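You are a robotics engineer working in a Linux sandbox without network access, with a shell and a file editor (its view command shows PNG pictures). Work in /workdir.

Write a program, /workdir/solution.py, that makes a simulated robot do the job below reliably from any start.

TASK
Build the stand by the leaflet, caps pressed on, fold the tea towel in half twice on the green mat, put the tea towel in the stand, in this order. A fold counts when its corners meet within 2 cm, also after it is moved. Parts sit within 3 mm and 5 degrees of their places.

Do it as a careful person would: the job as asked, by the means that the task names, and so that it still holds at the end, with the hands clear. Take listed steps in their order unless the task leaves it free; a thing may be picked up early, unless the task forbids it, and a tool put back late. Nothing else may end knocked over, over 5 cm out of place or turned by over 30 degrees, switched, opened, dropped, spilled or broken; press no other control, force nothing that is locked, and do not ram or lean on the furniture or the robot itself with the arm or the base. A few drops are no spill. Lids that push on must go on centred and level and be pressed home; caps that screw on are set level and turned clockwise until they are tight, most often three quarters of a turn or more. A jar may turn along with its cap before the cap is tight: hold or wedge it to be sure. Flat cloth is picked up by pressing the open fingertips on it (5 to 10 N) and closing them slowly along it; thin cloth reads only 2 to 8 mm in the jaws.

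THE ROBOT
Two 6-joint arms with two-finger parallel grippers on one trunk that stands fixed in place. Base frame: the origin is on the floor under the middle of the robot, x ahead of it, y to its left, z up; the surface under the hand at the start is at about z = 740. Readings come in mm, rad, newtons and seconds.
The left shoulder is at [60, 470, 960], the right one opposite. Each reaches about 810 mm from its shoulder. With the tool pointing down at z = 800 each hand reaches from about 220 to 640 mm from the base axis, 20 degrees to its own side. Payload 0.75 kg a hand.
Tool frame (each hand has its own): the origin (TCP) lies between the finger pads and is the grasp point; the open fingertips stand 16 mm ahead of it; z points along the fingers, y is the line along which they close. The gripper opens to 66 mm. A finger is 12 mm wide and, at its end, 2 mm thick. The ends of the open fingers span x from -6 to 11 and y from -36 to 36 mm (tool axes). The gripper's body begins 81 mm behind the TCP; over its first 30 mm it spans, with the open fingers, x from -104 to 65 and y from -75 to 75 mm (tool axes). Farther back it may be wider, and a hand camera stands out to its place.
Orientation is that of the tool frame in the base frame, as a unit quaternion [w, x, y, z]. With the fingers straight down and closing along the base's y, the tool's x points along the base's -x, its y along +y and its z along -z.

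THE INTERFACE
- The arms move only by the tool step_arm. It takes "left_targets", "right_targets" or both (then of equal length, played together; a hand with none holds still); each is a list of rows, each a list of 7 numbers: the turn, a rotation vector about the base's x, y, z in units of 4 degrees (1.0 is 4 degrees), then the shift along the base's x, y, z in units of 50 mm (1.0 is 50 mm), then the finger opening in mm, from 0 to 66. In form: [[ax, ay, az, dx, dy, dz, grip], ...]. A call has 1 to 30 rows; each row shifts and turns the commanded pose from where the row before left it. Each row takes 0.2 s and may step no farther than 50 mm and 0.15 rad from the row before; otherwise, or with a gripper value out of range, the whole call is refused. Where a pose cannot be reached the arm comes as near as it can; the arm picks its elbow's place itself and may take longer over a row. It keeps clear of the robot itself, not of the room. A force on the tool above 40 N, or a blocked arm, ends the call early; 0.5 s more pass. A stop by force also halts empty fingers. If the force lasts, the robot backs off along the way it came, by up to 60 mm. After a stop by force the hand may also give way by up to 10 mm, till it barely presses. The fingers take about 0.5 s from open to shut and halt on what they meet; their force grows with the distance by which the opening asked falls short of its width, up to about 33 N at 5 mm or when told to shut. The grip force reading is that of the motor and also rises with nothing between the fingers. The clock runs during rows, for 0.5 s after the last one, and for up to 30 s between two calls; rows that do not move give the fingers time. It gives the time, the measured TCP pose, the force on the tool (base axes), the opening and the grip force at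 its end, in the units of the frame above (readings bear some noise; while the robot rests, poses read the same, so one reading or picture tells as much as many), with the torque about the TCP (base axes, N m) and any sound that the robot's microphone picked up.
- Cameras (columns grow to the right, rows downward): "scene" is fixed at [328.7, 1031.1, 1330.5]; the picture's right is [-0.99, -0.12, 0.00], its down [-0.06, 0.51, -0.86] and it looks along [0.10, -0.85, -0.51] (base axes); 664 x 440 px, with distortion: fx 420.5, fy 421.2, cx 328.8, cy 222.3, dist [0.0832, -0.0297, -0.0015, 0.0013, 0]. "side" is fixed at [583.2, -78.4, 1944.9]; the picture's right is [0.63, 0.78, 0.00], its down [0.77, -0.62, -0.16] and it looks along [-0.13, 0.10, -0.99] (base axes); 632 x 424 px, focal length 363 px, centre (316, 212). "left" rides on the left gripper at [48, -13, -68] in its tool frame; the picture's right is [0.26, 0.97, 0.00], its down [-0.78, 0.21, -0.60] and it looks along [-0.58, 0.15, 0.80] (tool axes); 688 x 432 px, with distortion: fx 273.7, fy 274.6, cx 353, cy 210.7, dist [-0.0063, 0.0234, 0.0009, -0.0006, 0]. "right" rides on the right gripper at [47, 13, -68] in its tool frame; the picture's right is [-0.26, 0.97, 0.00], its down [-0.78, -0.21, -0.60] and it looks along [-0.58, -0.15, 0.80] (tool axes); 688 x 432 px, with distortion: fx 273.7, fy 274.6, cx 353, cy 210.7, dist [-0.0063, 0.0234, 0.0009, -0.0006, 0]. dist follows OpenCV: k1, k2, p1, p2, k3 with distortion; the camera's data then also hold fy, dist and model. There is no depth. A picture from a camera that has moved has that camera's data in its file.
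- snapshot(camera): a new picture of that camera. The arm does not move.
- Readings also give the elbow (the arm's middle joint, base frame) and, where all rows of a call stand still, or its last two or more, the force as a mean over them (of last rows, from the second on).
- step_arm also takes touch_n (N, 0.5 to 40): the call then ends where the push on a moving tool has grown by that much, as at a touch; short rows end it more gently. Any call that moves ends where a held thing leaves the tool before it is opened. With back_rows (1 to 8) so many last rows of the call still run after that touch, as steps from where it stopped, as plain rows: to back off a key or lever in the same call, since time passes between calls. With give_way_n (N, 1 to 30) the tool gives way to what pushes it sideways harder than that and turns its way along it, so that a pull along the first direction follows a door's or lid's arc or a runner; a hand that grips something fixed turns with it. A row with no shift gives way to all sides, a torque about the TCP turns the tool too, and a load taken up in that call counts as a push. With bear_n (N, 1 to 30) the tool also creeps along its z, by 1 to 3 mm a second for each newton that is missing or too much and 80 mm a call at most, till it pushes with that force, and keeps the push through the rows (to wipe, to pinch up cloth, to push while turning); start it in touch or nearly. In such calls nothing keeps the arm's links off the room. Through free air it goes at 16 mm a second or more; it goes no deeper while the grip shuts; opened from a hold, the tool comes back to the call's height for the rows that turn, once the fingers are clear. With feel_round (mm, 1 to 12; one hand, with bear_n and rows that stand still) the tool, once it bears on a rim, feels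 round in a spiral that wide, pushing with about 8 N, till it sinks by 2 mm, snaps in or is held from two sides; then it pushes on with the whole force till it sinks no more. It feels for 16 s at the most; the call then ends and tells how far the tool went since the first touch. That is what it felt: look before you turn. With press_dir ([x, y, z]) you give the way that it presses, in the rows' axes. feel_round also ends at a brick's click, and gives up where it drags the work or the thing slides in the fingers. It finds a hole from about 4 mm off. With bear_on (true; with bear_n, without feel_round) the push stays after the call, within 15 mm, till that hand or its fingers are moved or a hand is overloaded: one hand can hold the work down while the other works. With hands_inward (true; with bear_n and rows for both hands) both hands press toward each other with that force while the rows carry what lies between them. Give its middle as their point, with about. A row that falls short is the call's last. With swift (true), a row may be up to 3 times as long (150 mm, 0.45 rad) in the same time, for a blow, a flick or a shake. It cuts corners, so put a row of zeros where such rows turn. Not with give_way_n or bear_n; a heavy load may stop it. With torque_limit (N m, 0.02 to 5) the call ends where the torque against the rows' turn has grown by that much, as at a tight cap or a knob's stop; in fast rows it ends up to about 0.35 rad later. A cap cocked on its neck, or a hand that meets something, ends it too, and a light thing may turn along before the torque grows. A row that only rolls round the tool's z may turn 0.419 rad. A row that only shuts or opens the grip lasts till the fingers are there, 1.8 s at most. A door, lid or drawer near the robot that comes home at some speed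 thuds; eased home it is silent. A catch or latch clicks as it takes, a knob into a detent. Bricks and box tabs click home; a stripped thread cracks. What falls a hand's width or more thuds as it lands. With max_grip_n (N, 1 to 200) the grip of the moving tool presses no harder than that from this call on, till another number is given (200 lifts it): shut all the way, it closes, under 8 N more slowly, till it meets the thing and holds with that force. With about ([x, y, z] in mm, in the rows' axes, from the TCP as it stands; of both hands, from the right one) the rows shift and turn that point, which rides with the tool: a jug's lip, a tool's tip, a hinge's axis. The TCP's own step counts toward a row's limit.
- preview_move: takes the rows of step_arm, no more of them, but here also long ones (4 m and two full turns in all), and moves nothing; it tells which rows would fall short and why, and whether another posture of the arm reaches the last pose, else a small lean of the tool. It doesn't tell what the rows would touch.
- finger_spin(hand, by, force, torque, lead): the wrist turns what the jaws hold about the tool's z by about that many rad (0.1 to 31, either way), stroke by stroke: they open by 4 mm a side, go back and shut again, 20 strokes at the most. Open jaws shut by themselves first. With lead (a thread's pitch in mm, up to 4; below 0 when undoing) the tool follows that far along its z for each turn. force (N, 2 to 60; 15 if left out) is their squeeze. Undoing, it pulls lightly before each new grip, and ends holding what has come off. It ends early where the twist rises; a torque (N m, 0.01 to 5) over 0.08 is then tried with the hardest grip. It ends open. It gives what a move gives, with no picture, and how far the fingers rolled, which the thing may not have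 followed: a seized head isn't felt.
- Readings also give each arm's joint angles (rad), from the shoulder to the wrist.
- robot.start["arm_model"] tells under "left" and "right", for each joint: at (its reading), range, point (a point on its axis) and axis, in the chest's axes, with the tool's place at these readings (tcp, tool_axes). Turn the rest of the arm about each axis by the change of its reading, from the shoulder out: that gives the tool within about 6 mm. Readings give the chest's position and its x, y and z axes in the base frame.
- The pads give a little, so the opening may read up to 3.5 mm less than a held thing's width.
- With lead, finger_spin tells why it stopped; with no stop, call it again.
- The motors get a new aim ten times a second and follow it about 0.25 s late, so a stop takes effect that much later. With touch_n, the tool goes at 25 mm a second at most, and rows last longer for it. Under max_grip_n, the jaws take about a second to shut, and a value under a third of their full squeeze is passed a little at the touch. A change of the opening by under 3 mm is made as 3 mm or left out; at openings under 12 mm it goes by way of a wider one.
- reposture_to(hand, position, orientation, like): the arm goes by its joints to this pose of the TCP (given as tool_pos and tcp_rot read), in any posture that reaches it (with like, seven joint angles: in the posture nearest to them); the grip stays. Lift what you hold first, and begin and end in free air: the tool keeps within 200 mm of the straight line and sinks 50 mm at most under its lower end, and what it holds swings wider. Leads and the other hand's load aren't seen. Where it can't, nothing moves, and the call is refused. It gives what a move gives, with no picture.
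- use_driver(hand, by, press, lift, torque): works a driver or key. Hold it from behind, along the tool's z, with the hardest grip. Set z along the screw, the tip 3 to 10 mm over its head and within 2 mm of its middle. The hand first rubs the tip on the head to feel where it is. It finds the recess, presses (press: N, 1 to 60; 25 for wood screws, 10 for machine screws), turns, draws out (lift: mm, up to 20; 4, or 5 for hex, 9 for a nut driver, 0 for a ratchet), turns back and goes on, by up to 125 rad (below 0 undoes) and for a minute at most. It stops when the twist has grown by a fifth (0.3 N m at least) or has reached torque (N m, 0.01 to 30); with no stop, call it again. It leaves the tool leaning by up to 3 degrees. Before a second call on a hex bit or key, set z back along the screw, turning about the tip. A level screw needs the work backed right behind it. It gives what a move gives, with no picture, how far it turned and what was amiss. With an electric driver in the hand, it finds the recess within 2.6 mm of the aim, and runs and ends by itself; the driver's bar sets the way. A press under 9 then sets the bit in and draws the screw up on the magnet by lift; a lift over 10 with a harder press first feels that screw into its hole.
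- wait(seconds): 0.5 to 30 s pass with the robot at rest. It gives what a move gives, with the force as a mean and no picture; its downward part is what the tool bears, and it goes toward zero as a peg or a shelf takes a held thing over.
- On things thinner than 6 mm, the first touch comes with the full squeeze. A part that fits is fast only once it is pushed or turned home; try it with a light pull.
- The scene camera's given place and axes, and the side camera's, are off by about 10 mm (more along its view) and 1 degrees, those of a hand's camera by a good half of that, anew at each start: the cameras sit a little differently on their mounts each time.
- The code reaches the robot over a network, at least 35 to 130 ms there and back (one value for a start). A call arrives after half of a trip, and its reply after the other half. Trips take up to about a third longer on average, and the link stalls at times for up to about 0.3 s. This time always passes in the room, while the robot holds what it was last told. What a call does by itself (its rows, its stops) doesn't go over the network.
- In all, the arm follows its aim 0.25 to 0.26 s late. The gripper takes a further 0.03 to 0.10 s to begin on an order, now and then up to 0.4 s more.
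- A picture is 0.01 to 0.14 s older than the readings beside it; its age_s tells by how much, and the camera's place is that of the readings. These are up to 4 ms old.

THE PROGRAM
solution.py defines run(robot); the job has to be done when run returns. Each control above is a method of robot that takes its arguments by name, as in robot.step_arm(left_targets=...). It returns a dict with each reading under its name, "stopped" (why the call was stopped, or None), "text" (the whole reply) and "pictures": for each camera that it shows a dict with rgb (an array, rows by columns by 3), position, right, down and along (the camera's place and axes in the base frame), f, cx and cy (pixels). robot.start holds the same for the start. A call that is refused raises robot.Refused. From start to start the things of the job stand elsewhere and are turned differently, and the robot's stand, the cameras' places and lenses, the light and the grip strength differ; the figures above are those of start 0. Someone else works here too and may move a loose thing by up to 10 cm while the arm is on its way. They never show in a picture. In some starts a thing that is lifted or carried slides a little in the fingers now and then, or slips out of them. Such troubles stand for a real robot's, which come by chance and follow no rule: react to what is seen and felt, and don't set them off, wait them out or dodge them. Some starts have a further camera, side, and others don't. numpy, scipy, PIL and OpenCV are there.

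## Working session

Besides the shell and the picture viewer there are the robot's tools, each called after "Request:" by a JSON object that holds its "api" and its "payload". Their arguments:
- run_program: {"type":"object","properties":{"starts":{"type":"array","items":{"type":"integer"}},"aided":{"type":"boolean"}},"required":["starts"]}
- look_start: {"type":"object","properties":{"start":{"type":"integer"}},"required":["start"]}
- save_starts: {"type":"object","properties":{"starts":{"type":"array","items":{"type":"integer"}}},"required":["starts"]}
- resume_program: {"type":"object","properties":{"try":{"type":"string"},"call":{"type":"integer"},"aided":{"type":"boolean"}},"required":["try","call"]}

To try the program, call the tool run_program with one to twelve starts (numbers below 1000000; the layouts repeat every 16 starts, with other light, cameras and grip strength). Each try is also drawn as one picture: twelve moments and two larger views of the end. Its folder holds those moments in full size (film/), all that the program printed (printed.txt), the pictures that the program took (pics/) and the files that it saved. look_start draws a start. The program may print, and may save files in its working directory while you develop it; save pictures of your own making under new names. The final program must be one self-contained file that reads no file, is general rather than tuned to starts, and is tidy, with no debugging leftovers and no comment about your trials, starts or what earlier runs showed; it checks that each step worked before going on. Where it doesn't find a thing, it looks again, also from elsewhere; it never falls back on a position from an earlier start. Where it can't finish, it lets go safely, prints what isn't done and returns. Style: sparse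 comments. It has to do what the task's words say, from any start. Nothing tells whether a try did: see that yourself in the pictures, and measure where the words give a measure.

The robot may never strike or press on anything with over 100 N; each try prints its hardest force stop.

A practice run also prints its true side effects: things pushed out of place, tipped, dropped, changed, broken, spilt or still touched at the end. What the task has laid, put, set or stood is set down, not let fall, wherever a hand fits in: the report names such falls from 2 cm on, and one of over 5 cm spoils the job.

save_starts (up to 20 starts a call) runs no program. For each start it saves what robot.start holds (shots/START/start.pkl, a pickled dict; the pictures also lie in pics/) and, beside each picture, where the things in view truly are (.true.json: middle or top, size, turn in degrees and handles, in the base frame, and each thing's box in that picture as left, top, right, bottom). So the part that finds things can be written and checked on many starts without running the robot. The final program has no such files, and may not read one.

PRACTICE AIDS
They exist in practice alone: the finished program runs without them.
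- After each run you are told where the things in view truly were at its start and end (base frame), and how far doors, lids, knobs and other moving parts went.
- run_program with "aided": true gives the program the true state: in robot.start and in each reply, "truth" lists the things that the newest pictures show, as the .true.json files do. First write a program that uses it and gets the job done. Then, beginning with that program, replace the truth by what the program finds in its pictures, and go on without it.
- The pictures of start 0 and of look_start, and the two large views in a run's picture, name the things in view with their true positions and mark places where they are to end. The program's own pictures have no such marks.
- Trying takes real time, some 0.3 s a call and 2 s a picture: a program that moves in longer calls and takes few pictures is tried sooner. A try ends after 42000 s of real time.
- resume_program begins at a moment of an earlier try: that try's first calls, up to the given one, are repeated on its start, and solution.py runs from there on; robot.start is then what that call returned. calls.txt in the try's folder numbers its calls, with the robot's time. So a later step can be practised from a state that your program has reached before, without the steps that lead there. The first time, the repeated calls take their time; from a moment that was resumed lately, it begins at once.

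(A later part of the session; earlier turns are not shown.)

```bash
cd /workdir && cat src/a_geom.py src/b_arm.py src/f_hand.py
```

```text
"""Builds the tea towel stand, folds the towel twice and lays it in the stand.

Lengths are in mm. Poses are 4 x 4 matrices in the base frame.
"""
import copy
import functools
import itertools

import cv2
import numpy as np
from scipy.optimize import least_squares
from scipy.spatial.transform import Rotation

import pickle, time, traceback  #dev
LOG = open('log.txt', 'w') if __name__ != 'sol' else None  #dev
KEPT = []  #dev
def say(*a):  #dev
    with np.printoptions(precision=2, suppress=True, linewidth=250):  #dev
        print(*[round(x, 2) if isinstance(x, float) else x for x in a], file=LOG, flush=True)  #dev
def keep(*a):  #dev
    if LOG:  #dev
        with open('log.pkl', 'ab') as f:  #dev
            pickle.dump(a, f)  #dev

TABLE = 740.0
UP = np.array([0.0, 0.0, 1.0])
rad, deg, norm = np.radians, np.degrees, np.linalg.norm


class Trouble(Exception):
    """A step that did not work."""


# ---------------------------------------------------------------- geometry

def rx(a):
    c, s = np.cos(a), np.sin(a)
    return np.array([[1, 0, 0], [0, c, -s], [0, s, c]])


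def ry(a):
    c, s = np.cos(a), np.sin(a)
    return np.array([[c, 0, s], [0, 1, 0], [-s, 0, c]])


def rz(a):
    c, s = np.cos(a), np.sin(a)
    return np.array([[c, -s, 0], [s, c, 0], [0, 0, 1]])


def spin(vector):
    return cv2.Rodrigues(np.asarray(vector, float))[0]


def turn_of(matrix):
    return Rotation.from_matrix(matrix[:3, :3]).as_rotvec()


def frame(position=(0, 0, 0), axes=np.eye(3)):
    pose = np.eye(4)
    pose[:3, :3], pose[:3, 3] = axes, position
    return pose


def inverse(pose):
    return frame(-pose[:3, :3].T @ pose[:3, 3], pose[:3, :3].T)


def apply(pose, points):
    return np.asarray(points, float) @ pose[:3, :3].T + pose[:3, 3]


def shifted(pose, by):
    return frame(pose[:3, 3] + by, pose[:3, :3])


def raised(pose, by):
    return shifted(pose, by * UP)


def blend(a, b, share):
    axes = spin(share * turn_of(b @ inverse(a))) @ a[:3, :3]
    return frame(a[:3, 3] + share * (b[:3, 3] - a[:3, 3]), axes)


def unit(vector):
    return vector / max(norm(vector), 1e-9)


def wrap(angle, period=2 * np.pi):
    return (angle + period / 2) % period - period / 2


def bearing(vector):
    return np.arctan2(vector[1], vector[0])


def toward(angle):
    return np.array([np.cos(angle), np.sin(angle), 0.0])


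def at_height(point, z):
    return np.array([point[0], point[1], z])


def tool_pose(position, heading, pitch=0.0, roll=0.0):
    """Fingers down; the hand camera looks along heading, and pitch leans the fingers that way."""
    return frame(position, rz(heading) @ rx(roll) @ ry(np.pi - pitch))


def heading_of(pose):
    return bearing(pose[:3, 1]) - np.pi / 2


# ---------------------------------------------------------------- arms

UPPER_ARM, FOREARM, HAND = np.array([59.6, 0.0, 300.0]), 300.0, 199.8
TIP = 16.0
OPEN = 66.0
SIDEWAYS = [0, 3, 5]
JOINT_LOW = np.array([-2.0, -1.6, 0.45, -2.6, 0.15, -2.9])
JOINT_HIGH = np.array([2.0, 1.17, 2.95, 2.6, 2.1, 2.9])
FRICTION, LOAD_FRICTION = rad([0.33, 0.1, 0.38, 0.15, 0.1, 0.2]), rad([0, 0.08, 0, 0, 0, 0])
SAG = rad([0.0, 0.13, 0.085, 0.0, 0.0, 0.0])
GIVE = rad([0.25, 0.25, 0.25, 0.8, 0.6, 0.8])


class Arm:
    """Kinematics, calibration and friction state of one arm."""

    def __init__(self, name, start):
        self.name = name
        self.side = 1 if name == 'left' else -1
        self.shoulder = np.array(start['arm_model'][name]['point'][1]) + start['chest position']
        self.errors = np.zeros(16)
        self.tint = np.ones(3, np.float32)
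        self.grip = OPEN
        self.update(start)
        self.aim = self.read.copy()
        self.slack = np.zeros(6)
        self.goal = self.pose
        self.mount = inverse(self.fk(self.read)) @ camera_pose(start['pictures'][name])

    def update(self, reply):
        w, x, y, z = reply[self.name + '_tcp_rot']
        axes = Rotation.from_quat([x, y, z, w]).as_matrix()
        self.read = self.ik(frame(reply[self.name + '_tool_pos'], axes))
        self.opening = reply[self.name + '_grip_width']
        self.force = np.array(reply[self.name + '_contact_force'])

    def fk(self, q):
        upper = rz(q[0]) @ ry(q[1])
        fore = upper @ ry(q[2])
        axes = fore @ rz(q[3]) @ ry(q[4]) @ rz(q[5])
        return frame(self.shoulder + upper @ UPPER_ARM + FOREARM * fore[:, 2] + HAND * axes[:, 2], axes)

    def ik(self, pose):
        wrist = pose[:3, 3] - HAND * pose[:3, 2] - self.shoulder
        upper, crook = norm(UPPER_ARM), np.arctan2(UPPER_ARM[0], UPPER_ARM[2])
        bend = np.arccos(np.clip((wrist @ wrist - upper ** 2 - FOREARM ** 2) / (2 * upper * FOREARM), -1, 1))
        waist = bearing(wrist)
        lift = (np.arctan2(norm(wrist[:2]), wrist[2]) - crook
                - np.arctan2(FOREARM * np.sin(bend), upper + FOREARM * np.cos(bend)))
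        rest = (rz(waist) @ ry(lift + bend + crook)).T @ pose[:3, :3]
        return np.array([waist, lift, bend + crook, bearing(rest[:, 2]),
                         np.arccos(np.clip(rest[2, 2], -1, 1)), np.arctan2(rest[2, 1], -rest[2, 0])])

    def margin(self, pose):
        """How far the nearest joint is from its limit at this pose; below zero it is out of reach."""
        q = self.ik(pose)
        return min((q - JOINT_LOW).min(), (JOINT_HIGH - q).min())

    @staticmethod
    def load(q):
        """Rough gravity torque on each joint, N m."""
        fore = ry(q[1] + q[2])
        hand = fore @ rz(q[3]) @ ry(q[4])
        lever = np.cross(hand[:, 2], -0.7 * UP)
        elbow = lever[1] + 4.1 * fore[0, 2]
        shoulder = elbow + 0.024 * (ry(q[1]) @ UPPER_ARM)[0]
        return np.array([0.0, shoulder, elbow, lever @ fore[:, 2], lever @ hand[:, 1], 0.0])

    def offsets(self, q, errors=None):
        errors = self.errors if errors is None else errors
        flex = np.r_[0, errors[12:16], 0] * (self.load(q) - [0, 8, 4, 0, 0, 0])
        return rad(errors[:6] + flex)

    def true_camera(self, q, errors=None):
        errors = self.errors if errors is None else errors
        mount = frame(self.mount[:3, 3] + errors[6:9], spin(rad(errors[9:12])) @ self.mount[:3, :3])
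        return self.fk(q + self.offsets(q, errors)) @ mount

    @property
    def pose(self):
        return self.fk(self.read + self.offsets(self.read))

    def reading_for(self, pose):
        q = self.ik(pose)
        return q - self.offsets(q)

    def lag(self, q, slack):
        """How far the joints rest from their aim after moving in the directions slack (-1 to 1)."""
        load = self.load(q)
        return SAG * load - slack * (FRICTION + LOAD_FRICTION * np.abs(load))

    def pushing(self, q, force):
        """The aim with which the arm stands at q and pushes straight down with that force."""
        torque = np.array([(self.fk(q) - self.fk(q + 1e-3 * joint))[2, 3] for joint in np.eye(6)]) * force
        return q + GIVE * torque - self.lag(q, np.clip(torque, -1, 1))

    def natural_heading(self, point):
        return bearing(point - self.shoulder)


def camera_pose(picture):
    axes = np.array([picture['right'], picture['down'], picture['along']], float).T
    return frame(picture['position'], Rotation.from_matrix(axes).as_matrix())


class Rig:
    """Moves the arms to true poses and takes pictures."""

    def __init__(self, robot):
        self.robot = robot
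        self.left, self.right = Arm('left', robot.start), Arm('right', robot.start)
        self.arms = (self.left, self.right)
        self.clock = 0.0  #dev
        self.calls = 0  #dev
        self.truth = robot.start.get('truth')  #dev

    def note(self, reply):
        for arm in self.arms:
            arm.update(reply)
        self.clock = reply['clock']  #dev
        self.calls += 1  #dev
        self.reply = reply  #dev
        return reply

    def resync(self, arm, pose=None):
        """Gives the arm an absolute aim, after a call that left the aim unknown."""
        if pose is not None:
            arm.goal = pose
        q = arm.reading_for(arm.goal)
        arm.slack = np.clip((q - arm.read) / rad(0.3), -1, 1)
        arm.aim = q - arm.lag(q, arm.slack)
        aim = arm.fk(arm.aim)
        x, y, z, w = Rotation.from_matrix(aim[:3, :3]).as_quat()
        self.note(self.robot.reposture_to(hand=arm.name, position=aim[:3, 3].tolist(), orientation=[w, x, y, z]))

    def send(self, aims, grips=None, **options):
        """Plays joint aims, {arm: [q, ...]}, ramping to any new grips; returns why it was stopped, if it was."""
        count = len(next(iter(aims.values())))
        widths = {arm: np.linspace(arm.grip, (grips or {}).get(arm, arm.grip), count + 1)[1:] for arm in aims}
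        for first in range(0, count, 30):
            rows, part = {}, slice(first, first + 30)
            for arm, path in aims.items():
                poses = [arm.fk(q) for q in [arm.aim] + path[part]]
                rows[arm.name + '_targets'] = [
                    [*(deg(turn_of(b @ inverse(a))) / 4).tolist(), *((b - a)[:3, 3] / 50).tolist(), float(width)]
                    for a, b, width in zip(poses, poses[1:], widths[arm][part])]
                arm.aim, arm.grip = path[part][-1], widths[arm][part][-1]
            reply = self.note(self.robot.step_arm(**rows, **options))
            keep('step', self.calls, [(a.name, a.aim.copy(), a.read.copy(), a.force, np.array(reply[a.name + '_moment']), reply.get(a.name + '_mean force'), a.slack.copy()) for a in aims])  #dev
            if reply['stopped'] or 'out of reach' in reply['text']:
                say('   STOP', reply['stopped'], [l for l in reply['text'].split('\n') if 'reach' in l])  #dev
                for arm in aims:
                    arm.aim, arm.goal = arm.read.copy(), arm.pose
                return reply['stopped'] or 'out of reach'
        return None

    def follow(self, paths, speed=180.0, pressing=False, **options):
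        """Moves along {arm: [pose, ...]} together, easing in and out."""
        paths = {arm: [arm.goal] + path for arm, path in paths.items()}
        spans = np.max([[max(norm((b - a)[:3, 3]), 270 * norm(turn_of(b @ inverse(a))), 1e-3)
                         for a, b in zip(path, path[1:])] for path in paths.values()], axis=0)
        marks = np.r_[0, np.cumsum(spans)]
        top = min(speed, 180.0) * 0.2
        steps = []
        while sum(steps) < marks[-1]:
            steps.insert(0, min(top, 6.0 * 2 ** min(len(steps), 4)))
        if len(steps) > 3:
            steps = [steps[0] / 2] + steps
        places = np.interp(np.cumsum(steps) / sum(steps) * marks[-1], marks, np.arange(len(marks)))
        aims, slacks = {}, {}
        for arm, path in paths.items():
            aims[arm] = []
            last, slack = arm.reading_for(path[0]), arm.slack
            for place in places:
                k = min(int(place), len(spans) - 1)
                pose = blend(path[k], path[k + 1], place - k)
                q = arm.reading_for(pose)
                if arm.margin(pose) < min(-0.06, arm.margin(path[0]) - 0.01) or abs(q[5] - last[5]) > 1:
                    raise Trouble(f'the {arm.name} arm cannot reach {pose[:3, 3].round()}')
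                slack = np.clip(slack + (q - last) / rad(0.1), -1, 1)
                if pressing:
                    slack[1] = max(slack[1], 0.3)
                last = q
                aims[arm].append(q - arm.lag(q, slack))
            slacks[arm] = slack
        aims = self.within_limits(aims)
        for arm, path in paths.items():
            arm.goal, arm.slack = path[-1], slacks[arm]
        return self.send(aims, **options)

    @staticmethod
    def within_limits(aims):
        """Splits the rows that would step too far."""
        out = {arm: [] for arm in aims}
        for row in zip(*aims.values()):
            lasts = [out[arm][-1] if out[arm] else arm.aim for arm in aims]
            pairs = [(arm.fk(a), arm.fk(b)) for arm, a, b in zip(aims, lasts, row)]
            parts = int(max(max(norm((b - a)[:3, 3]) / 47, norm(turn_of(b @ inverse(a))) / 0.143) for a, b in pairs)) + 1
            for arm, a, b in zip(aims, lasts, row):
                out[arm] += [a + (b - a) * (k + 1) / parts for k in range(parts)]
        return out

    def move(self, arm, *poses, speed=180.0):
        """A free move; a wide turn of the wrist goes the way that its joint allows."""
        path = [arm.goal]
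        for pose in poses:
            start, roll = path[-1], (arm.ik(path[-1])[5], arm.ik(pose)[5])
            if abs(roll[1] - roll[0]) > 1.5:
                for share in (0.25, 0.5, 0.75):
                    fingers = unit(start[:3, 2] + share * (pose[:3, 2] - start[:3, 2]))
                    axes = spin(np.cross(start[:3, 2], fingers)) @ start[:3, :3]
                    q = arm.ik(frame(blend(start, pose, share)[:3, 3], axes))
                    path.append(arm.fk(np.r_[q[:5], roll[0] + share * (roll[1] - roll[0])]))
            path.append(pose)
        self.move_together({arm: path[1:]}, speed)

    def move_together(self, paths, speed=180.0, **options):
        stopped = self.follow(paths, speed, **options)
        if stopped:
            for arm in paths:
                self.resync(arm, arm.pose)
            raise Trouble(f'a move was stopped: {stopped}')

    def settle(self, *arms, within=1.0, tries=5):
        """Works off what friction left of the way to the goal."""
        for _ in range(tries):
            aims = {}
            for arm in arms:
                miss = arm.goal @ inverse(arm.pose)
                if max(norm((arm.goal - arm.pose)[:3, 3]), 130 * norm(turn_of(miss))) < within:
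                    continue
                q = arm.reading_for(arm.goal)
                due = np.abs(q - arm.read) > within * rad([0.055, 0.055, 0.08, 0.15, 0.15, 0.2])
                way = np.sign(q - arm.read)
                onward = due & (way * arm.slack > 0.99)
                arm.slack = np.where(due, way, arm.slack)
                aim = np.where(onward, arm.aim + q - arm.read, np.where(due, q - arm.lag(q, 0.85 * arm.slack), arm.aim))
                aims[arm] = [(arm.aim + aim) / 2, aim]
            if not aims or self.send(aims):
                break
            say('      settle', *[np.r_[(a.goal - a.pose)[:3, 3], deg(turn_of(a.goal @ inverse(a.pose)))] for a in aims])  #dev

    def home_in(self, arm, pose, within=0.35, tries=14):
        """Comes down onto pose again and again, each time with only the joints that are still off."""
        want = arm.reading_for(pose)
        out, radius = toward(want[0]), norm((pose[:3, 3] - arm.shoulder)[:2])
        away = rad([0.6, -1.2, -1.3, 0.8, 2.5, 1.0])
        lag, back = arm.lag(want, -np.sign(away)), arm.lag(want, np.sign(away))
        moving, count, still = np.ones(6, bool), np.zeros(6), arm.aim
        for attempt in range(tries):
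            rows = [want + away - back] * 2 + [want + share * away - lag for share in (0.5, 0.15, 0)]
            if self.send({arm: [np.where(moving, row, still) for row in rows]}):
                raise Trouble('the hand was stopped above the stand')
            count += moving
            lag += moving * (arm.read - arm.aim - lag) / np.minimum(count, 3)
            still = arm.aim.copy()
            still[SIDEWAYS] = (arm.read - (lag + back) / 2)[SIDEWAYS]
            miss, turn = apply(pose, TIP * UP) - apply(arm.pose, TIP * UP), turn_of(pose @ inverse(arm.pose))[2]
            allowed = within * (1 + 0.08 * attempt)
            swing = miss @ np.cross(UP, out)
            moving[0] = abs(swing) > allowed
            moving[[1, 2, 4]] = abs(miss @ out) > 1.3 * allowed or abs(miss[2]) > 2
            want[0] = arm.read[0] + moving[0] * swing / radius
            twist = turn - (want[0] - arm.read[0])
            moving[3], moving[5] = False, 130 * abs(twist) > allowed
            want[5] = arm.read[5] - twist
            say('      home', np.array([miss @ out, swing, miss[2], deg(turn)]), moving.astype(int))  #dev
            if not moving.any():
                break
        arm.goal, arm.slack = arm.pose, -np.sign(away)
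        arm.slack[SIDEWAYS] = 0
        return still - arm.read

    def jaws(self, arm, opening, rows=1, **options):
        arm.grip = opening
        self.send({arm: [arm.aim] * rows}, **options)
        return arm.opening

    def shoot(self, arm, tag=''):
        reply = self.robot.snapshot(camera=arm.name)
        picture = reply['pictures'][arm.name]
        self.truth = reply.get('truth')  #dev
        shot = Shot(picture, arm)
        say('   shot', self.calls + 1, arm.name, tag, 't', self.clock, arm.pose[:3, 3])  #dev
        self.calls += 1  #dev
        keep('shot', self.calls, tag, arm.name, picture, arm.errors.copy(), arm.mount, arm.opening, self.truth)  #dev
        return shot


# ---------------------------------------------------------------- looking, taking and setting down

CAMERA_TURN = rad(14.5)
CLEAR = TABLE + 145


def leaned(arm, pose, pivot=None, margin=0.1):
    """The pose, leaned away from the shoulder about pivot just enough to be in reach."""
    pivot = pose[:3, 3] if pivot is None else pivot
    axis = toward(arm.natural_heading(pivot) - np.pi / 2)
    for angle in rad(np.arange(0, 60, 2.0)):
        option = frame(pivot, spin(axis * angle)) @ shifted(pose, -pivot)
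        if arm.margin(option) > margin:
            return option
    return pose


def view_pose(arm, target, heading, distance, slant=9.0, tilt=0.0):
    """The camera faces heading and sees target slant degrees below its picture's top, tilt degrees off the vertical."""
    pose = tool_pose(target, heading - arm.side * CAMERA_TURN)
    sight = rz(heading) @ ry(np.pi - rad(slant)) @ UP
    pose = shifted(pose, -distance * sight - pose[:3, :3] @ arm.mount[:3, 3])
    pose = frame(target, spin(toward(heading - np.pi / 2) * rad(tilt - slant))) @ shifted(pose, -target)
    return leaned(arm, pose, target, 0.15)


def tip_pose(point, heading, pitch=0.0):
    """The tool with the lowest corner of its fingertips at point."""
    pose = tool_pose(point, heading, pitch)
    return shifted(pose, -pose[:3, :3] @ [8 * np.tanh(pitch * 8), 0, TIP])


def least_pitch(arm, point, heading, margin=0.12):
    for pitch in rad(np.arange(0, 41, 2.5)):
        if arm.margin(tip_pose(point, heading, pitch)) > margin:
            break
    return pitch


def handy(arm, point, heading):
    """heading or its opposite, whichever suits the wrist; it is biased toward the middle of the table."""
    best = arm.natural_heading(point) - 0.25 * arm.side
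    return best + wrap(heading - best, np.pi)


class Hands(Rig):
    """Moves that serve every kind of part."""

    def travel(self, arm, *poses, height=CLEAR, opening=None):
        """Goes to the first pose over the given height, and on through the others."""
        start, end = arm.goal, poses[0]
        over = [leaned(arm, raised(pose, height - pose[2, 3]), margin=0.0) for pose in (start, end) if pose[2, 3] < height - 1]
        if opening is not None and start[2, 3] < height - 1:
            self.move(arm, over.pop(0))
        arm.grip = arm.grip if opening is None else opening
        self.move(arm, *over, *poses)

    def rest(self, arm):
        self.travel(arm, tool_pose(arm.shoulder + [280, 0, 20], 0))

    def look(self, arm, target, heading, distance, slant=9.0, tilt=9.0, tag=''):
        self.travel(arm, view_pose(arm, target, heading, distance, slant, tilt), opening=OPEN if arm.grip else None)
        return self.shoot(arm, tag)

    def grasp(self, arm, pose, opening):
        """Comes down along the fingers and shuts them; returns the width held."""
        back = -pose[:3, 2]
        self.travel(arm, shifted(pose, 45 * back), shifted(pose, 22 * back), opening=opening)
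        self.settle(arm, within=2.5, tries=2)
        self.lower(arm, pose)
        return self.jaws(arm, 0)

    def lower(self, arm, pose):
        """Comes down to pose, the last of the way by the readings."""
        self.move(arm, raised(pose, 5), speed=50)
        for _ in range(2):
            left = arm.pose[2, 3] - pose[2, 3]
            if left > 1.2:
                self.sink(arm, [raised(arm.goal, -min(left - 0.3, 7))], arm.aim - arm.reading_for(arm.goal), 4.0)

    def let_go(self, arm, by=14.0):
        self.jaws(arm, min(arm.opening + by, OPEN))
        self.move(arm, leaned(arm, shifted(arm.goal, -30 * arm.goal[:3, 2]), margin=0.0), speed=100)

    def sink(self, arm, poses, bias, step):
        """Goes through poses in short rows, with the offset of the aim that home_in has found."""
        rows = []
        for a, b in zip([arm.goal] + poses, poses):
            count = int(norm((b - a)[:3, 3]) / step) + 1
            rows += [arm.reading_for(blend(a, b, (k + 1) / count)) + bias for k in range(count)]
        arm.goal = poses[-1]
        return self.send({arm: rows + rows[-1:]})

    def press(self, arm, forces, floor):
        """Pushes straight down with each force in turn, following what gives way until the tool is down to floor."""
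        for force in forces:
            arm.goal = frame(at_height(arm.goal[:3, 3], arm.pose[2, 3]), arm.goal[:3, :3])
            if arm.goal[2, 3] < floor:
                break
            aim = arm.pushing(arm.reading_for(arm.goal), force)
            stopped = self.send({arm: [(arm.aim + aim) / 2, aim, aim]})
            say('   press', force, (arm.pose - arm.goal)[:3, 3], deg(turn_of(arm.pose @ inverse(arm.goal))), arm.force)  #dev
            if stopped:
                self.resync(arm, arm.pose)
                break

    def drag(self, pulls, heading, depth):
        """Presses the open fingertips on spots and pulls them along: {arm: (from, to)}."""
        pitches = {arm: max(least_pitch(arm, spot, heading) for spot in ends) for arm, ends in pulls.items()}

        def poses(end, height):
            return {arm: [tip_pose(ends[end] + height * UP, heading, pitches[arm])] for arm, ends in pulls.items()}

        for arm in pulls:
            self.travel(arm, *poses(0, 40)[arm], *poses(0, 12)[arm], opening=OPEN)
        self.settle(*pulls, within=2)
        self.move_together(poses(0, -depth), speed=30)
        self.move_together(poses(1, -depth), speed=40, pressing=True)
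        self.move_together(poses(1, 50), speed=100)
```

```bash
cd /workdir && cat src/g_build.py
```

```text
# ---------------------------------------------------------------- building the stand

MIDDLE = np.array([430.0, 0.0, CLOTH])
SWAP = np.array([350.0, 0.0, CLOTH])
ACROSS = rz(np.pi / 2)
LEAFLET = [(LONG, frame([0, -DOWEL_Y, 0])), (LONG, frame([0, DOWEL_Y, 0])),
           (SHORT, frame([DOWEL_X, 0, 11], ACROSS)), (SHORT, frame([-DOWEL_X, 0, 11], ACROSS)),
           (LONG, frame([0, -DOWEL_Y, 22])), (LONG, frame([0, DOWEL_Y, 22])),
           (SHORT, frame([DOWEL_X, 0, 33], ACROSS)), (SHORT, frame([-DOWEL_X, 0, 33], ACROSS)),
           (BOARD, frame([DOWEL_X, 0, 44], ACROSS))]
LEFT_VIEWS = ((300, 420, 5), (410, 330, 5), (520, 430, 5), (640, 350, 12), (750, 400, 25))
RIGHT_VIEWS = ((330, -430, 5), (500, -380, 5))
LEFT_SIDE, RIGHT_SIDE = ((200, 60), (900, 780)), ((180, -780), (820, -100))
PECKS = np.array([[-0.5, 0, 0], [-0.5, 0, 0], [-2.2, 0, 0], [0, 1.7, 0], [0, -1.7, 0], [1.5, 0, 0], [-2, 2, 0], [-2, -2, 0]])


def spine(bar, pose):
    return apply(pose, np.linspace(*bar.holes, 40)[2:-2])


class Builder(Hands):
    """Puts the stand together. The left hand passes the parts to the right one by laying them on the towel."""

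    def __init__(self, robot):
        super().__init__(robot)
        self.mat, self.stand, self.board, self.slats, self.caps, self.built = None, None, None, [], [], []

    def prepare(self):
        shots = []
        for arm in self.arms:
            self.resync(arm, tool_pose(arm.shoulder + [260, 0, 40], 0))
        for arm in self.arms:
            for pose in calibration_poses(arm, MIDDLE):
                self.move(arm, pose)
                shots.append(self.shoot(arm, 'cal'))
            self.rest(arm)
        if calibrate(self.arms, shots, MIDDLE) > 1:
            raise Trouble('the hand cameras could not be calibrated')
        self.mat = find_mat(shots)

    def survey(self, arm, views):
        return [self.look(arm, np.array([x, y, TRAY]), 0, 370, 10, tilt, 'survey') for x, y, tilt in views]

    def survey_slats(self):
        shots = self.survey(self.left, LEFT_VIEWS)
        self.slats, self.caps = find_slats(shots, *LEFT_SIDE), find_caps(shots, *LEFT_SIDE)
        say('SLATS', *['%s(%d,%d,%d)%.2f' % (bar.name[0], *pose[:3, 3], merit) for bar, pose, merit in self.slats], np.array(self.caps).ravel())  #dev

    def survey_stand(self):
        shots = self.survey(self.right, RIGHT_VIEWS)
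        self.stand, reds = find_stand(shots, *RIGHT_SIDE)
        if reds < 0.3:
            raise Trouble('the base of the stand was not found')
        return shots

    def stand_shape(self):
        corners = [apply(spot, block) for bar, spot in self.built for block in bar.shape.blocks]
        return stand_shape([(pair.min(0), pair.max(0)) for pair in corners])

    def measure_stand(self, bar=None, held=None):
        """Brings the stand's pose up to date from two close views."""
        for _ in range(2):
            ahead = bearing(self.stand[:, 0])
            shots = [self.look(self.right, apply(self.stand, spot), ahead + turn, 270, 12, tilt, 'stand')
                     for spot, turn, tilt in (([-100, 60, 0], -0.2, 16), ([100, -60, 0], 1.5, 18))]
            if bar:
                shots = [shot.without(bar.shape.corners, shot.tool @ held) for shot in shots]
            shape = self.stand_shape()
            pose = search(shape, self.stand, shots, np.array([6, 6, 0, 0, 0, 2]))
            pose, support = fit(shape, pose, shots, np.array([3, 3, 1, 0.1, 0.1, 1]))
            say('STAND', pose[:3, 3], float(deg(bearing(pose[:, 0]))), support, 'moved', (inverse(self.stand) @ pose)[:3, 3], deg(turn_of(inverse(self.stand) @ pose)))  #dev
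            keep('stand', self.calls, pose, len(self.built))  #dev
            if support > 0.6:
                self.stand = pose
                return shots
            self.survey_stand()
        raise Trouble('the stand was not found')

    def stand_stays(self, bar, held):
        """Whether one more look finds the stand where it was."""
        shot = self.look(self.right, apply(self.stand, [-100, 60, 0]), bearing(self.stand[:, 0]) - 0.2, 230, 12, 16, 'check')
        shot = shot.without(bar.shape.corners, shot.tool @ held)
        pose, support = fit(self.stand_shape(), self.stand, [shot], np.array([1, 1, 0.3, 0.1, 0.1, 0.3]))
        say('   check', support, (inverse(self.stand) @ pose)[:3, 3])  #dev
        return support > 0.5 and norm((pose - self.stand)[:2, 3]) < 1.5

    def measure(self, arm, bar, guess):
        """The pose of the bar that lies nearest to guess, and the closest picture of it."""
        for _ in range(3):
            centre, shots = apply(guess, [0, 0, SLAT_HEIGHT]), []
            for distance, tilt in ((190, 9), (250, 20)):
                shots.append(self.look(arm, centre, handy(arm, centre, bearing(guess[:, 1])), distance, tilt=tilt, tag='bar'))
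                if bar is BOARD:
                    found = [find_board(shots[-1], guess)]
                else:
                    found = [slat[1:] for slat in find_slats(shots, centre[:2] - 220, centre[:2] + 220) if slat[0] is bar]
                found = [option for option in found if norm(option[0][:2, 3] - centre[:2]) < 130]
                pose, merit = min(found or [(guess, 0)], key=lambda option: norm(option[0][:2, 3] - centre[:2]))
                say('BAR', bar.name, pose[:3, 3], float(deg(bearing(pose[:, 0]))), float(merit), len(found))  #dev
                if merit > (0.55 if bar is BOARD else 0.7):
                    break
            if merit < 0.45:
                break
            if norm(pose[:2, 3] - centre[:2]) < 20:
                return pose, shots[0]
            guess = pose
        raise Trouble(f'a {bar.name} is not where it was')

    def take(self, arm, bar, pose):
        """Grips a bar in its middle; returns its pose in the hand."""
        tips = apply(pose, [0, 0, SIGN_TOP - 22 if bar is BOARD else 3.5])
        grip = tool_pose(tips + TIP * UP, handy(arm, tips, bearing(pose[:, 0])))
        grip = leaned(arm, grip, tips, margin=0.03)
        grip = raised(grip, 6 * np.abs(grip[2, :2]).sum())
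        width = self.grasp(arm, grip, 22 if bar is BOARD else 32)
        say('TAKE', arm.name, bar.name, width, (inverse(arm.pose) @ pose)[:3, 3], deg(np.arcsin(grip[2, :2])))  #dev
        if abs(width - (7 if bar is BOARD else 17)) > 2.5:
            self.let_go(arm)
            raise Trouble(f'the {arm.name} hand missed a {bar.name}')
        return squared(inverse(arm.pose) @ pose)

    def put(self, arm, held, pose, height, *by_way_of):
        """Sets the held thing down at pose, carrying it at the given height."""
        tool = pose @ inverse(held)
        self.travel(arm, *by_way_of, raised(tool, height - pose[2, 3]), raised(tool, 20), height=height + (tool - pose)[2, 3])
        self.lower(arm, tool)
        self.let_go(arm)

    def lay_on_swap(self, arm, bar, held, height):
        pose = frame(SWAP, rz(0 if held[0, 0] < 0 else np.pi))
        level = height + held[2, 3]
        self.put(arm, held, pose, height, frame([410, 0.8 * arm.goal[1, 3], level], arm.goal[:3, :3]))
        return pose

    def park_board(self, shots):
        """Moves the price board from the base to a bare spot of the table."""
        arm = self.right
        pose, _ = self.measure(arm, BOARD, self.stand @ frame(axes=ACROSS))
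        footprint = [[x, y, 0] for x in range(-120, 121, 10) for y in (-20, 0, 20)]
        spots = [raised(self.stand @ frame([x, y, 0]), TABLE - BASE) for x, y in ((0, -190), (40, -190), (80, -190), (0, -170))]
        spot = max(spots, key=lambda spot: min(share_of(WOOD, apply(spot, footprint), shots), 0.95))
        held = self.take(arm, BOARD, pose)
        self.board = spot if held[0, 0] < 0 else spot @ HALF_TURN
        self.put(arm, held, self.board, BASE + WOOD_TOP + 22)

    def bring_near(self, bar, pose):
        """Drags a slat that lies beyond a good grip toward the robot, as far as the table is bare."""
        arm = self.left
        centre = apply(pose, [0, 0, SLAT_HEIGHT])
        heading = arm.natural_heading(centre)
        heading += wrap(bearing(pose[:, 1]) - heading, np.pi)
        ahead = toward(heading)
        shot = self.look(arm, centre - 125 * ahead, heading, 260, 4, 4, 'lane')
        lanes = [spine(bar, shifted(pose, -step * ahead - SLAT_HEIGHT * UP)) for step in range(25, 130, 5)]
        by = -max(10 + 5 * np.cumprod([share_of(WOOD, lane, [shot]) > 0.9 for lane in lanes]).sum(), 20) * ahead
        say('DRAG', centre, by)  #dev
        self.drag({arm: (centre + 2 * ahead, centre + 2 * ahead + by)}, heading, 3)
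        return shifted(pose, by)

    def pass_slat(self, bar):
        """The left hand lays the nearest slat of a kind where the right one reaches it."""
        arm = self.left
        if not any(slat[0] is bar for slat in self.slats):
            self.survey_slats()
        options = [k for k, slat in enumerate(self.slats) if slat[0] is bar]
        if not options:
            raise Trouble(f'no {bar.name} was found')
        nearest = min(options, key=lambda k: (self.slats[k][2] < 0.75, norm(self.slats[k][1][:2, 3] - arm.shoulder[:2])))
        pose, shot = self.measure(arm, bar, self.slats.pop(nearest)[1])
        for _ in range(3):
            grip = leaned(arm, tool_pose(pose[:3, 3] + TIP * UP, bearing(pose[:, 0])), pose[:3, 3], margin=0.03)
            if abs(grip[2, 1]) < np.sin(rad(13)):
                break
            pose, shot = self.measure(arm, bar, self.bring_near(bar, pose))
        held = self.take(arm, bar, pose)
        covered = np.isin(shot.colour_at(spine(bar, pose)), (PALE, RED))
        end = 1 if pose[1, 0] < 0 else -1
        if covered[::-end][:3].all():
            say('COVERED', covered.astype(int))  #dev
            self.move(arm, raised(arm.goal, 4), shifted(raised(arm.goal, 4), -end * (40 + 7 * covered.sum()) * pose[:3, 0]), speed=80)
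        pose = self.lay_on_swap(arm, bar, held, TABLE + 48)
        self.rest(arm)
        return pose

    def take_to_mount(self, bar, guess):
        """The right hand takes a bar; returns its exact pose in the hand and the pivot that the camera reads for it."""
        arm = self.right
        pose, _ = self.measure(arm, bar, guess)
        if pose[:3, 0] @ guess[:3, 0] < 0:
            pose = pose @ HALF_TURN
        held = self.take(arm, bar, pose)
        shot = self.shoot(arm, 'ref')
        pose, support = fit(bar.shape, shot.tool @ held, [shot], np.array([0.01, 1, 0.1, 0.1, 0.1, 0.5]))
        held = inverse(shot.tool) @ pose
        say('HELD', held[:3, 3], float(deg(wrap(bearing(held[:, 0]), np.pi))), deg(held[2, :2]), support)  #dev
        return held, pivot_in_hand(shot, bar, held)

    def mount(self, bar, spot, held, zero):
        """Threads the held bar on its two dowels and lowers it to its place; False if it is still in the hand."""
        arm, first, ends = self.right, held, bar.holes * [1, 1, 0]
        tool = self.stand @ spot @ inverse(held)
        if bar is not BOARD and tool[:3, 0] @ toward(handy(arm, tool[:3, 3], heading_of(tool))) > 0:
            spot = spot @ HALF_TURN
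        tops = np.where(apply(spot, ends)[:, 0] > 0, WOOD_TOP, RED_TOP)
        entry = frame([0, 0, tops.mean() - spot[2, 3]], ry((tops[0] - tops[1]) / bar.span))

        def in_hand(tag):
            return pivoted(first, pivot_in_hand(self.shoot(arm, tag), bar, first) - zero)

        def heights():
            return apply(inverse(self.stand) @ arm.pose @ held, ends)[:, 2]

        for attempt in range(3):
            if attempt or not self.stand_stays(bar, held):
                self.measure_stand(bar, held)
            place = self.stand @ spot
            place = shifted(place, rz(arm.natural_heading(place[:3, 3])) @ PECKS[self.misses % len(PECKS)])
            aim = place @ entry @ inverse(held)
            self.travel(arm, raised(aim, 20), height=BASE + WOOD_TOP + 20 + held[2, 3])
            if norm(turn_of(in_hand('hover') @ inverse(held))) > rad(0.8 if bar is BOARD else 0.4):
                say('SLID')  #dev
                return False
            bias = self.home_in(arm, raised(aim, 5), within=0.45)
            reached = arm.goal @ held @ inverse(entry)
            at = (apply(inverse(self.stand @ spot @ entry) @ arm.pose @ held, ends) - ends).ravel()  #dev
            stopped = self.sink(arm, [raised(arm.goal, aim[2, 3] - 7 - arm.goal[2, 3])], bias, 2.5)
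            if not stopped and heights().mean() > tops.mean() - 4.5:
                self.press(arm, [6, 10], tops.mean() - 5 + aim[2, 3] - (aim @ held)[2, 3] + self.stand[2, 3])
            held = in_hand('engaged')
            say('PECK', bar.name, PECKS[self.misses % len(PECKS)], heights() - tops, at, (apply(inverse(self.stand @ spot @ entry) @ arm.pose @ held, ends) - ends).ravel())  #dev
            if not stopped and (heights() < tops - 2.5).all():
                seat = frame(at_height(reached[:3, 3], place[2, 3]), rz(bearing(reached[:, 0]))) @ inverse(held)
                self.sink(arm, [raised(seat, max(tops.mean() - spot[2, 3] - 22, 2)), raised(seat, -2)], bias, 3.0)
                if heights().mean() > spot[2, 3] + 2:
                    self.press(arm, [6, 10], seat[2, 3] + 1)
                say('SEAT', heights() - spot[2, 3], arm.force, (inverse(self.stand @ spot) @ arm.pose @ held)[:3, 3])  #dev
                if heights().mean() < spot[2, 3] + 3.5:
                    self.let_go(arm)
                    return True
            self.misses += 1
            self.move(arm, raised(arm.goal, BASE + WOOD_TOP + 22 + held[2, 3] - arm.goal[2, 3]), speed=60)
            held = in_hand('lifted')
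            if norm(turn_of(held @ inverse(first))) > rad(5):
                break
        return False

    def add(self, bar, spot):
        self.misses = 0
        guess = self.board if bar is BOARD else self.pass_slat(bar)
        for _ in range(6):
            held, zero = self.take_to_mount(bar, guess)
            if self.mount(bar, spot, held, zero):
                self.built.append((bar, spot))
                shots = self.measure_stand()
                say('BUILT', len(self.built), float(share_of(bar.colour, spine(bar, self.stand @ spot), shots)), 'call', self.calls)  #dev
                return
            if bar is BOARD:
                self.put(self.right, held, guess, BASE + WOOD_TOP + 22)
            else:
                guess = self.lay_on_swap(self.right, bar, held, BASE + WOOD_TOP + 22)
        raise Trouble(f'a {bar.name} does not go on its dowels')

    def measure_cap(self, arm, spot):
        for _ in range(3):
            heading = arm.natural_heading(spot)
            shots = [self.look(arm, spot, heading, 160, 14, 12, 'cap')]
            found = find_caps(shots, spot[:2] - 130, spot[:2] + 130)
            if not found:
                break
            aimed, spot = spot, min(found, key=lambda cap: norm(cap - spot))
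            if norm(aimed - spot) < 25:
                shots.append(self.look(arm, spot, heading - arm.side * 0.5, 190, 14, 38, 'cap'))
                pose, overlap = cap_pose(shots, spot)
                say('CAP', pose[:3, 3], pose[:3, 2], overlap)  #dev
                if overlap > 0.8:
                    return pose
        raise Trouble('a cap is not where it was')

    def take_cap(self, arm, pose, grip):
        width = self.grasp(arm, grip, 38)
        say('TAKE cap', width, (inverse(arm.pose) @ pose)[:3, 3], deg(np.arcsin(grip[2, :2])))  #dev
        if not 19 < width < 25:
            self.let_go(arm)
            raise Trouble(f'the {arm.name} hand missed a cap')
        held = inverse(arm.pose) @ pose
        held[1, 3] = 0
        return held

    def take_upright_cap(self, arm, pose):
        tips = pose[:3, 3] - 4.5 * UP
        grip = leaned(arm, tool_pose(tips + TIP * UP, arm.natural_heading(tips)), pose[:3, 3] + 3 * UP, margin=0.03)
        return self.take_cap(arm, frame(pose[:3, 3], rz(heading_of(grip))), grip)

    def turn_cap(self, arm, pose):
        """Takes a cap that is not upright with the hand leaning one way and sets it down leaning the other."""
        centre, head = pose[:3, 3], pose[:3, 2]
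        heading = bearing(head) if head[2] > -0.9 else arm.natural_heading(centre)
        way = np.sign(toward(heading) @ toward(handy(arm, centre, heading)))
        grip = tool_pose(centre, handy(arm, centre, heading), -way * rad(33))
        grip = leaned(arm, shifted(grip, -9 * grip[:3, 2]), centre, margin=0.03)
        held = self.take_cap(arm, pose, grip)
        tool = tool_pose(SWAP, arm.natural_heading(SWAP) * 0.5, way * rad(35))
        place = frame(SWAP + 13 * UP, (tool @ held)[:3, :3])
        say('TURN', place[:3, 2])  #dev
        self.put(arm, held, place, TABLE + 55)
        return place[:3, 3]

    def pass_cap(self):
        """The left hand stands a cap where the right one reaches it."""
        arm = self.left
        if not self.caps:
            self.survey_slats()
        if not self.caps:
            raise Trouble('no cap was found')
        self.caps.sort(key=lambda spot: -norm(spot - arm.shoulder))
        spot = self.caps.pop()
        for _ in range(4):
            pose = self.measure_cap(arm, spot)
            if pose[2, 2] > 0.9:
                break
            spot = self.turn_cap(arm, pose)
        else:
            raise Trouble('a cap does not stand upright')
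        if norm(pose[:2, 3] - SWAP[:2]) > 35:
            held = self.take_upright_cap(arm, pose)
            pose = frame(SWAP + CAP_HEIGHT / 2 * UP, rz(arm.natural_heading(SWAP)))
            self.put(arm, held, pose, TABLE + 55)
        self.rest(arm)
        return pose[:3, 3]

    def add_cap(self, y):
        arm = self.right
        spot = self.pass_cap()
        held = self.take_upright_cap(arm, self.measure_cap(arm, spot))
        top = apply(self.stand, [-DOWEL_X, y, RED_TOP])
        heading = arm.natural_heading(top)
        shot = self.look(arm, top, heading, 125, 14, 10, 'stub')
        stub, overlap = match(STUB, frame(top), [shot], [red_near(shot, top - 5 * UP, 12)], [2, 2, 0, 0])
        cap = shot.tool @ held
        seen, covers = match(CAP, cap, [shot], [red_near(shot, cap[:3, 3], 15)], [1, 1, 0, 0])
        say('STUB', stub[:3, 3] - top, overlap, 'in hand', (inverse(cap) @ seen)[:3, 3], covers)  #dev
        aim = frame(stub[:3, 3] + CAP_HEIGHT / 2 * UP, rz(heading - arm.side * CAMERA_TURN)) @ inverse(held)
        self.move(arm, raised(aim, 22))
        bias = self.home_in(arm, raised(aim, 4), within=0.3)
        self.shoot(arm, 'hovercap')
        self.sink(arm, [raised(arm.goal, -4)], bias, 1.0)
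        arm.goal = aim
        say('   touch', (arm.pose - aim)[:3, 3], arm.force)  #dev
        self.press(arm, [3, 6, 10, 14, 18, 22, 26, 26], 0)
        self.shoot(arm, 'pressed')
        self.press(arm, [3], 0)
        self.let_go(arm)
        seat = apply(self.stand, [-DOWEL_X, y, SLATS_TOP + CAP_HEIGHT / 2])
        pose = self.measure_cap(arm, seat)
        say('CAPPED', pose[:3, 3] - seat)  #dev
        self.measure_stand()
```

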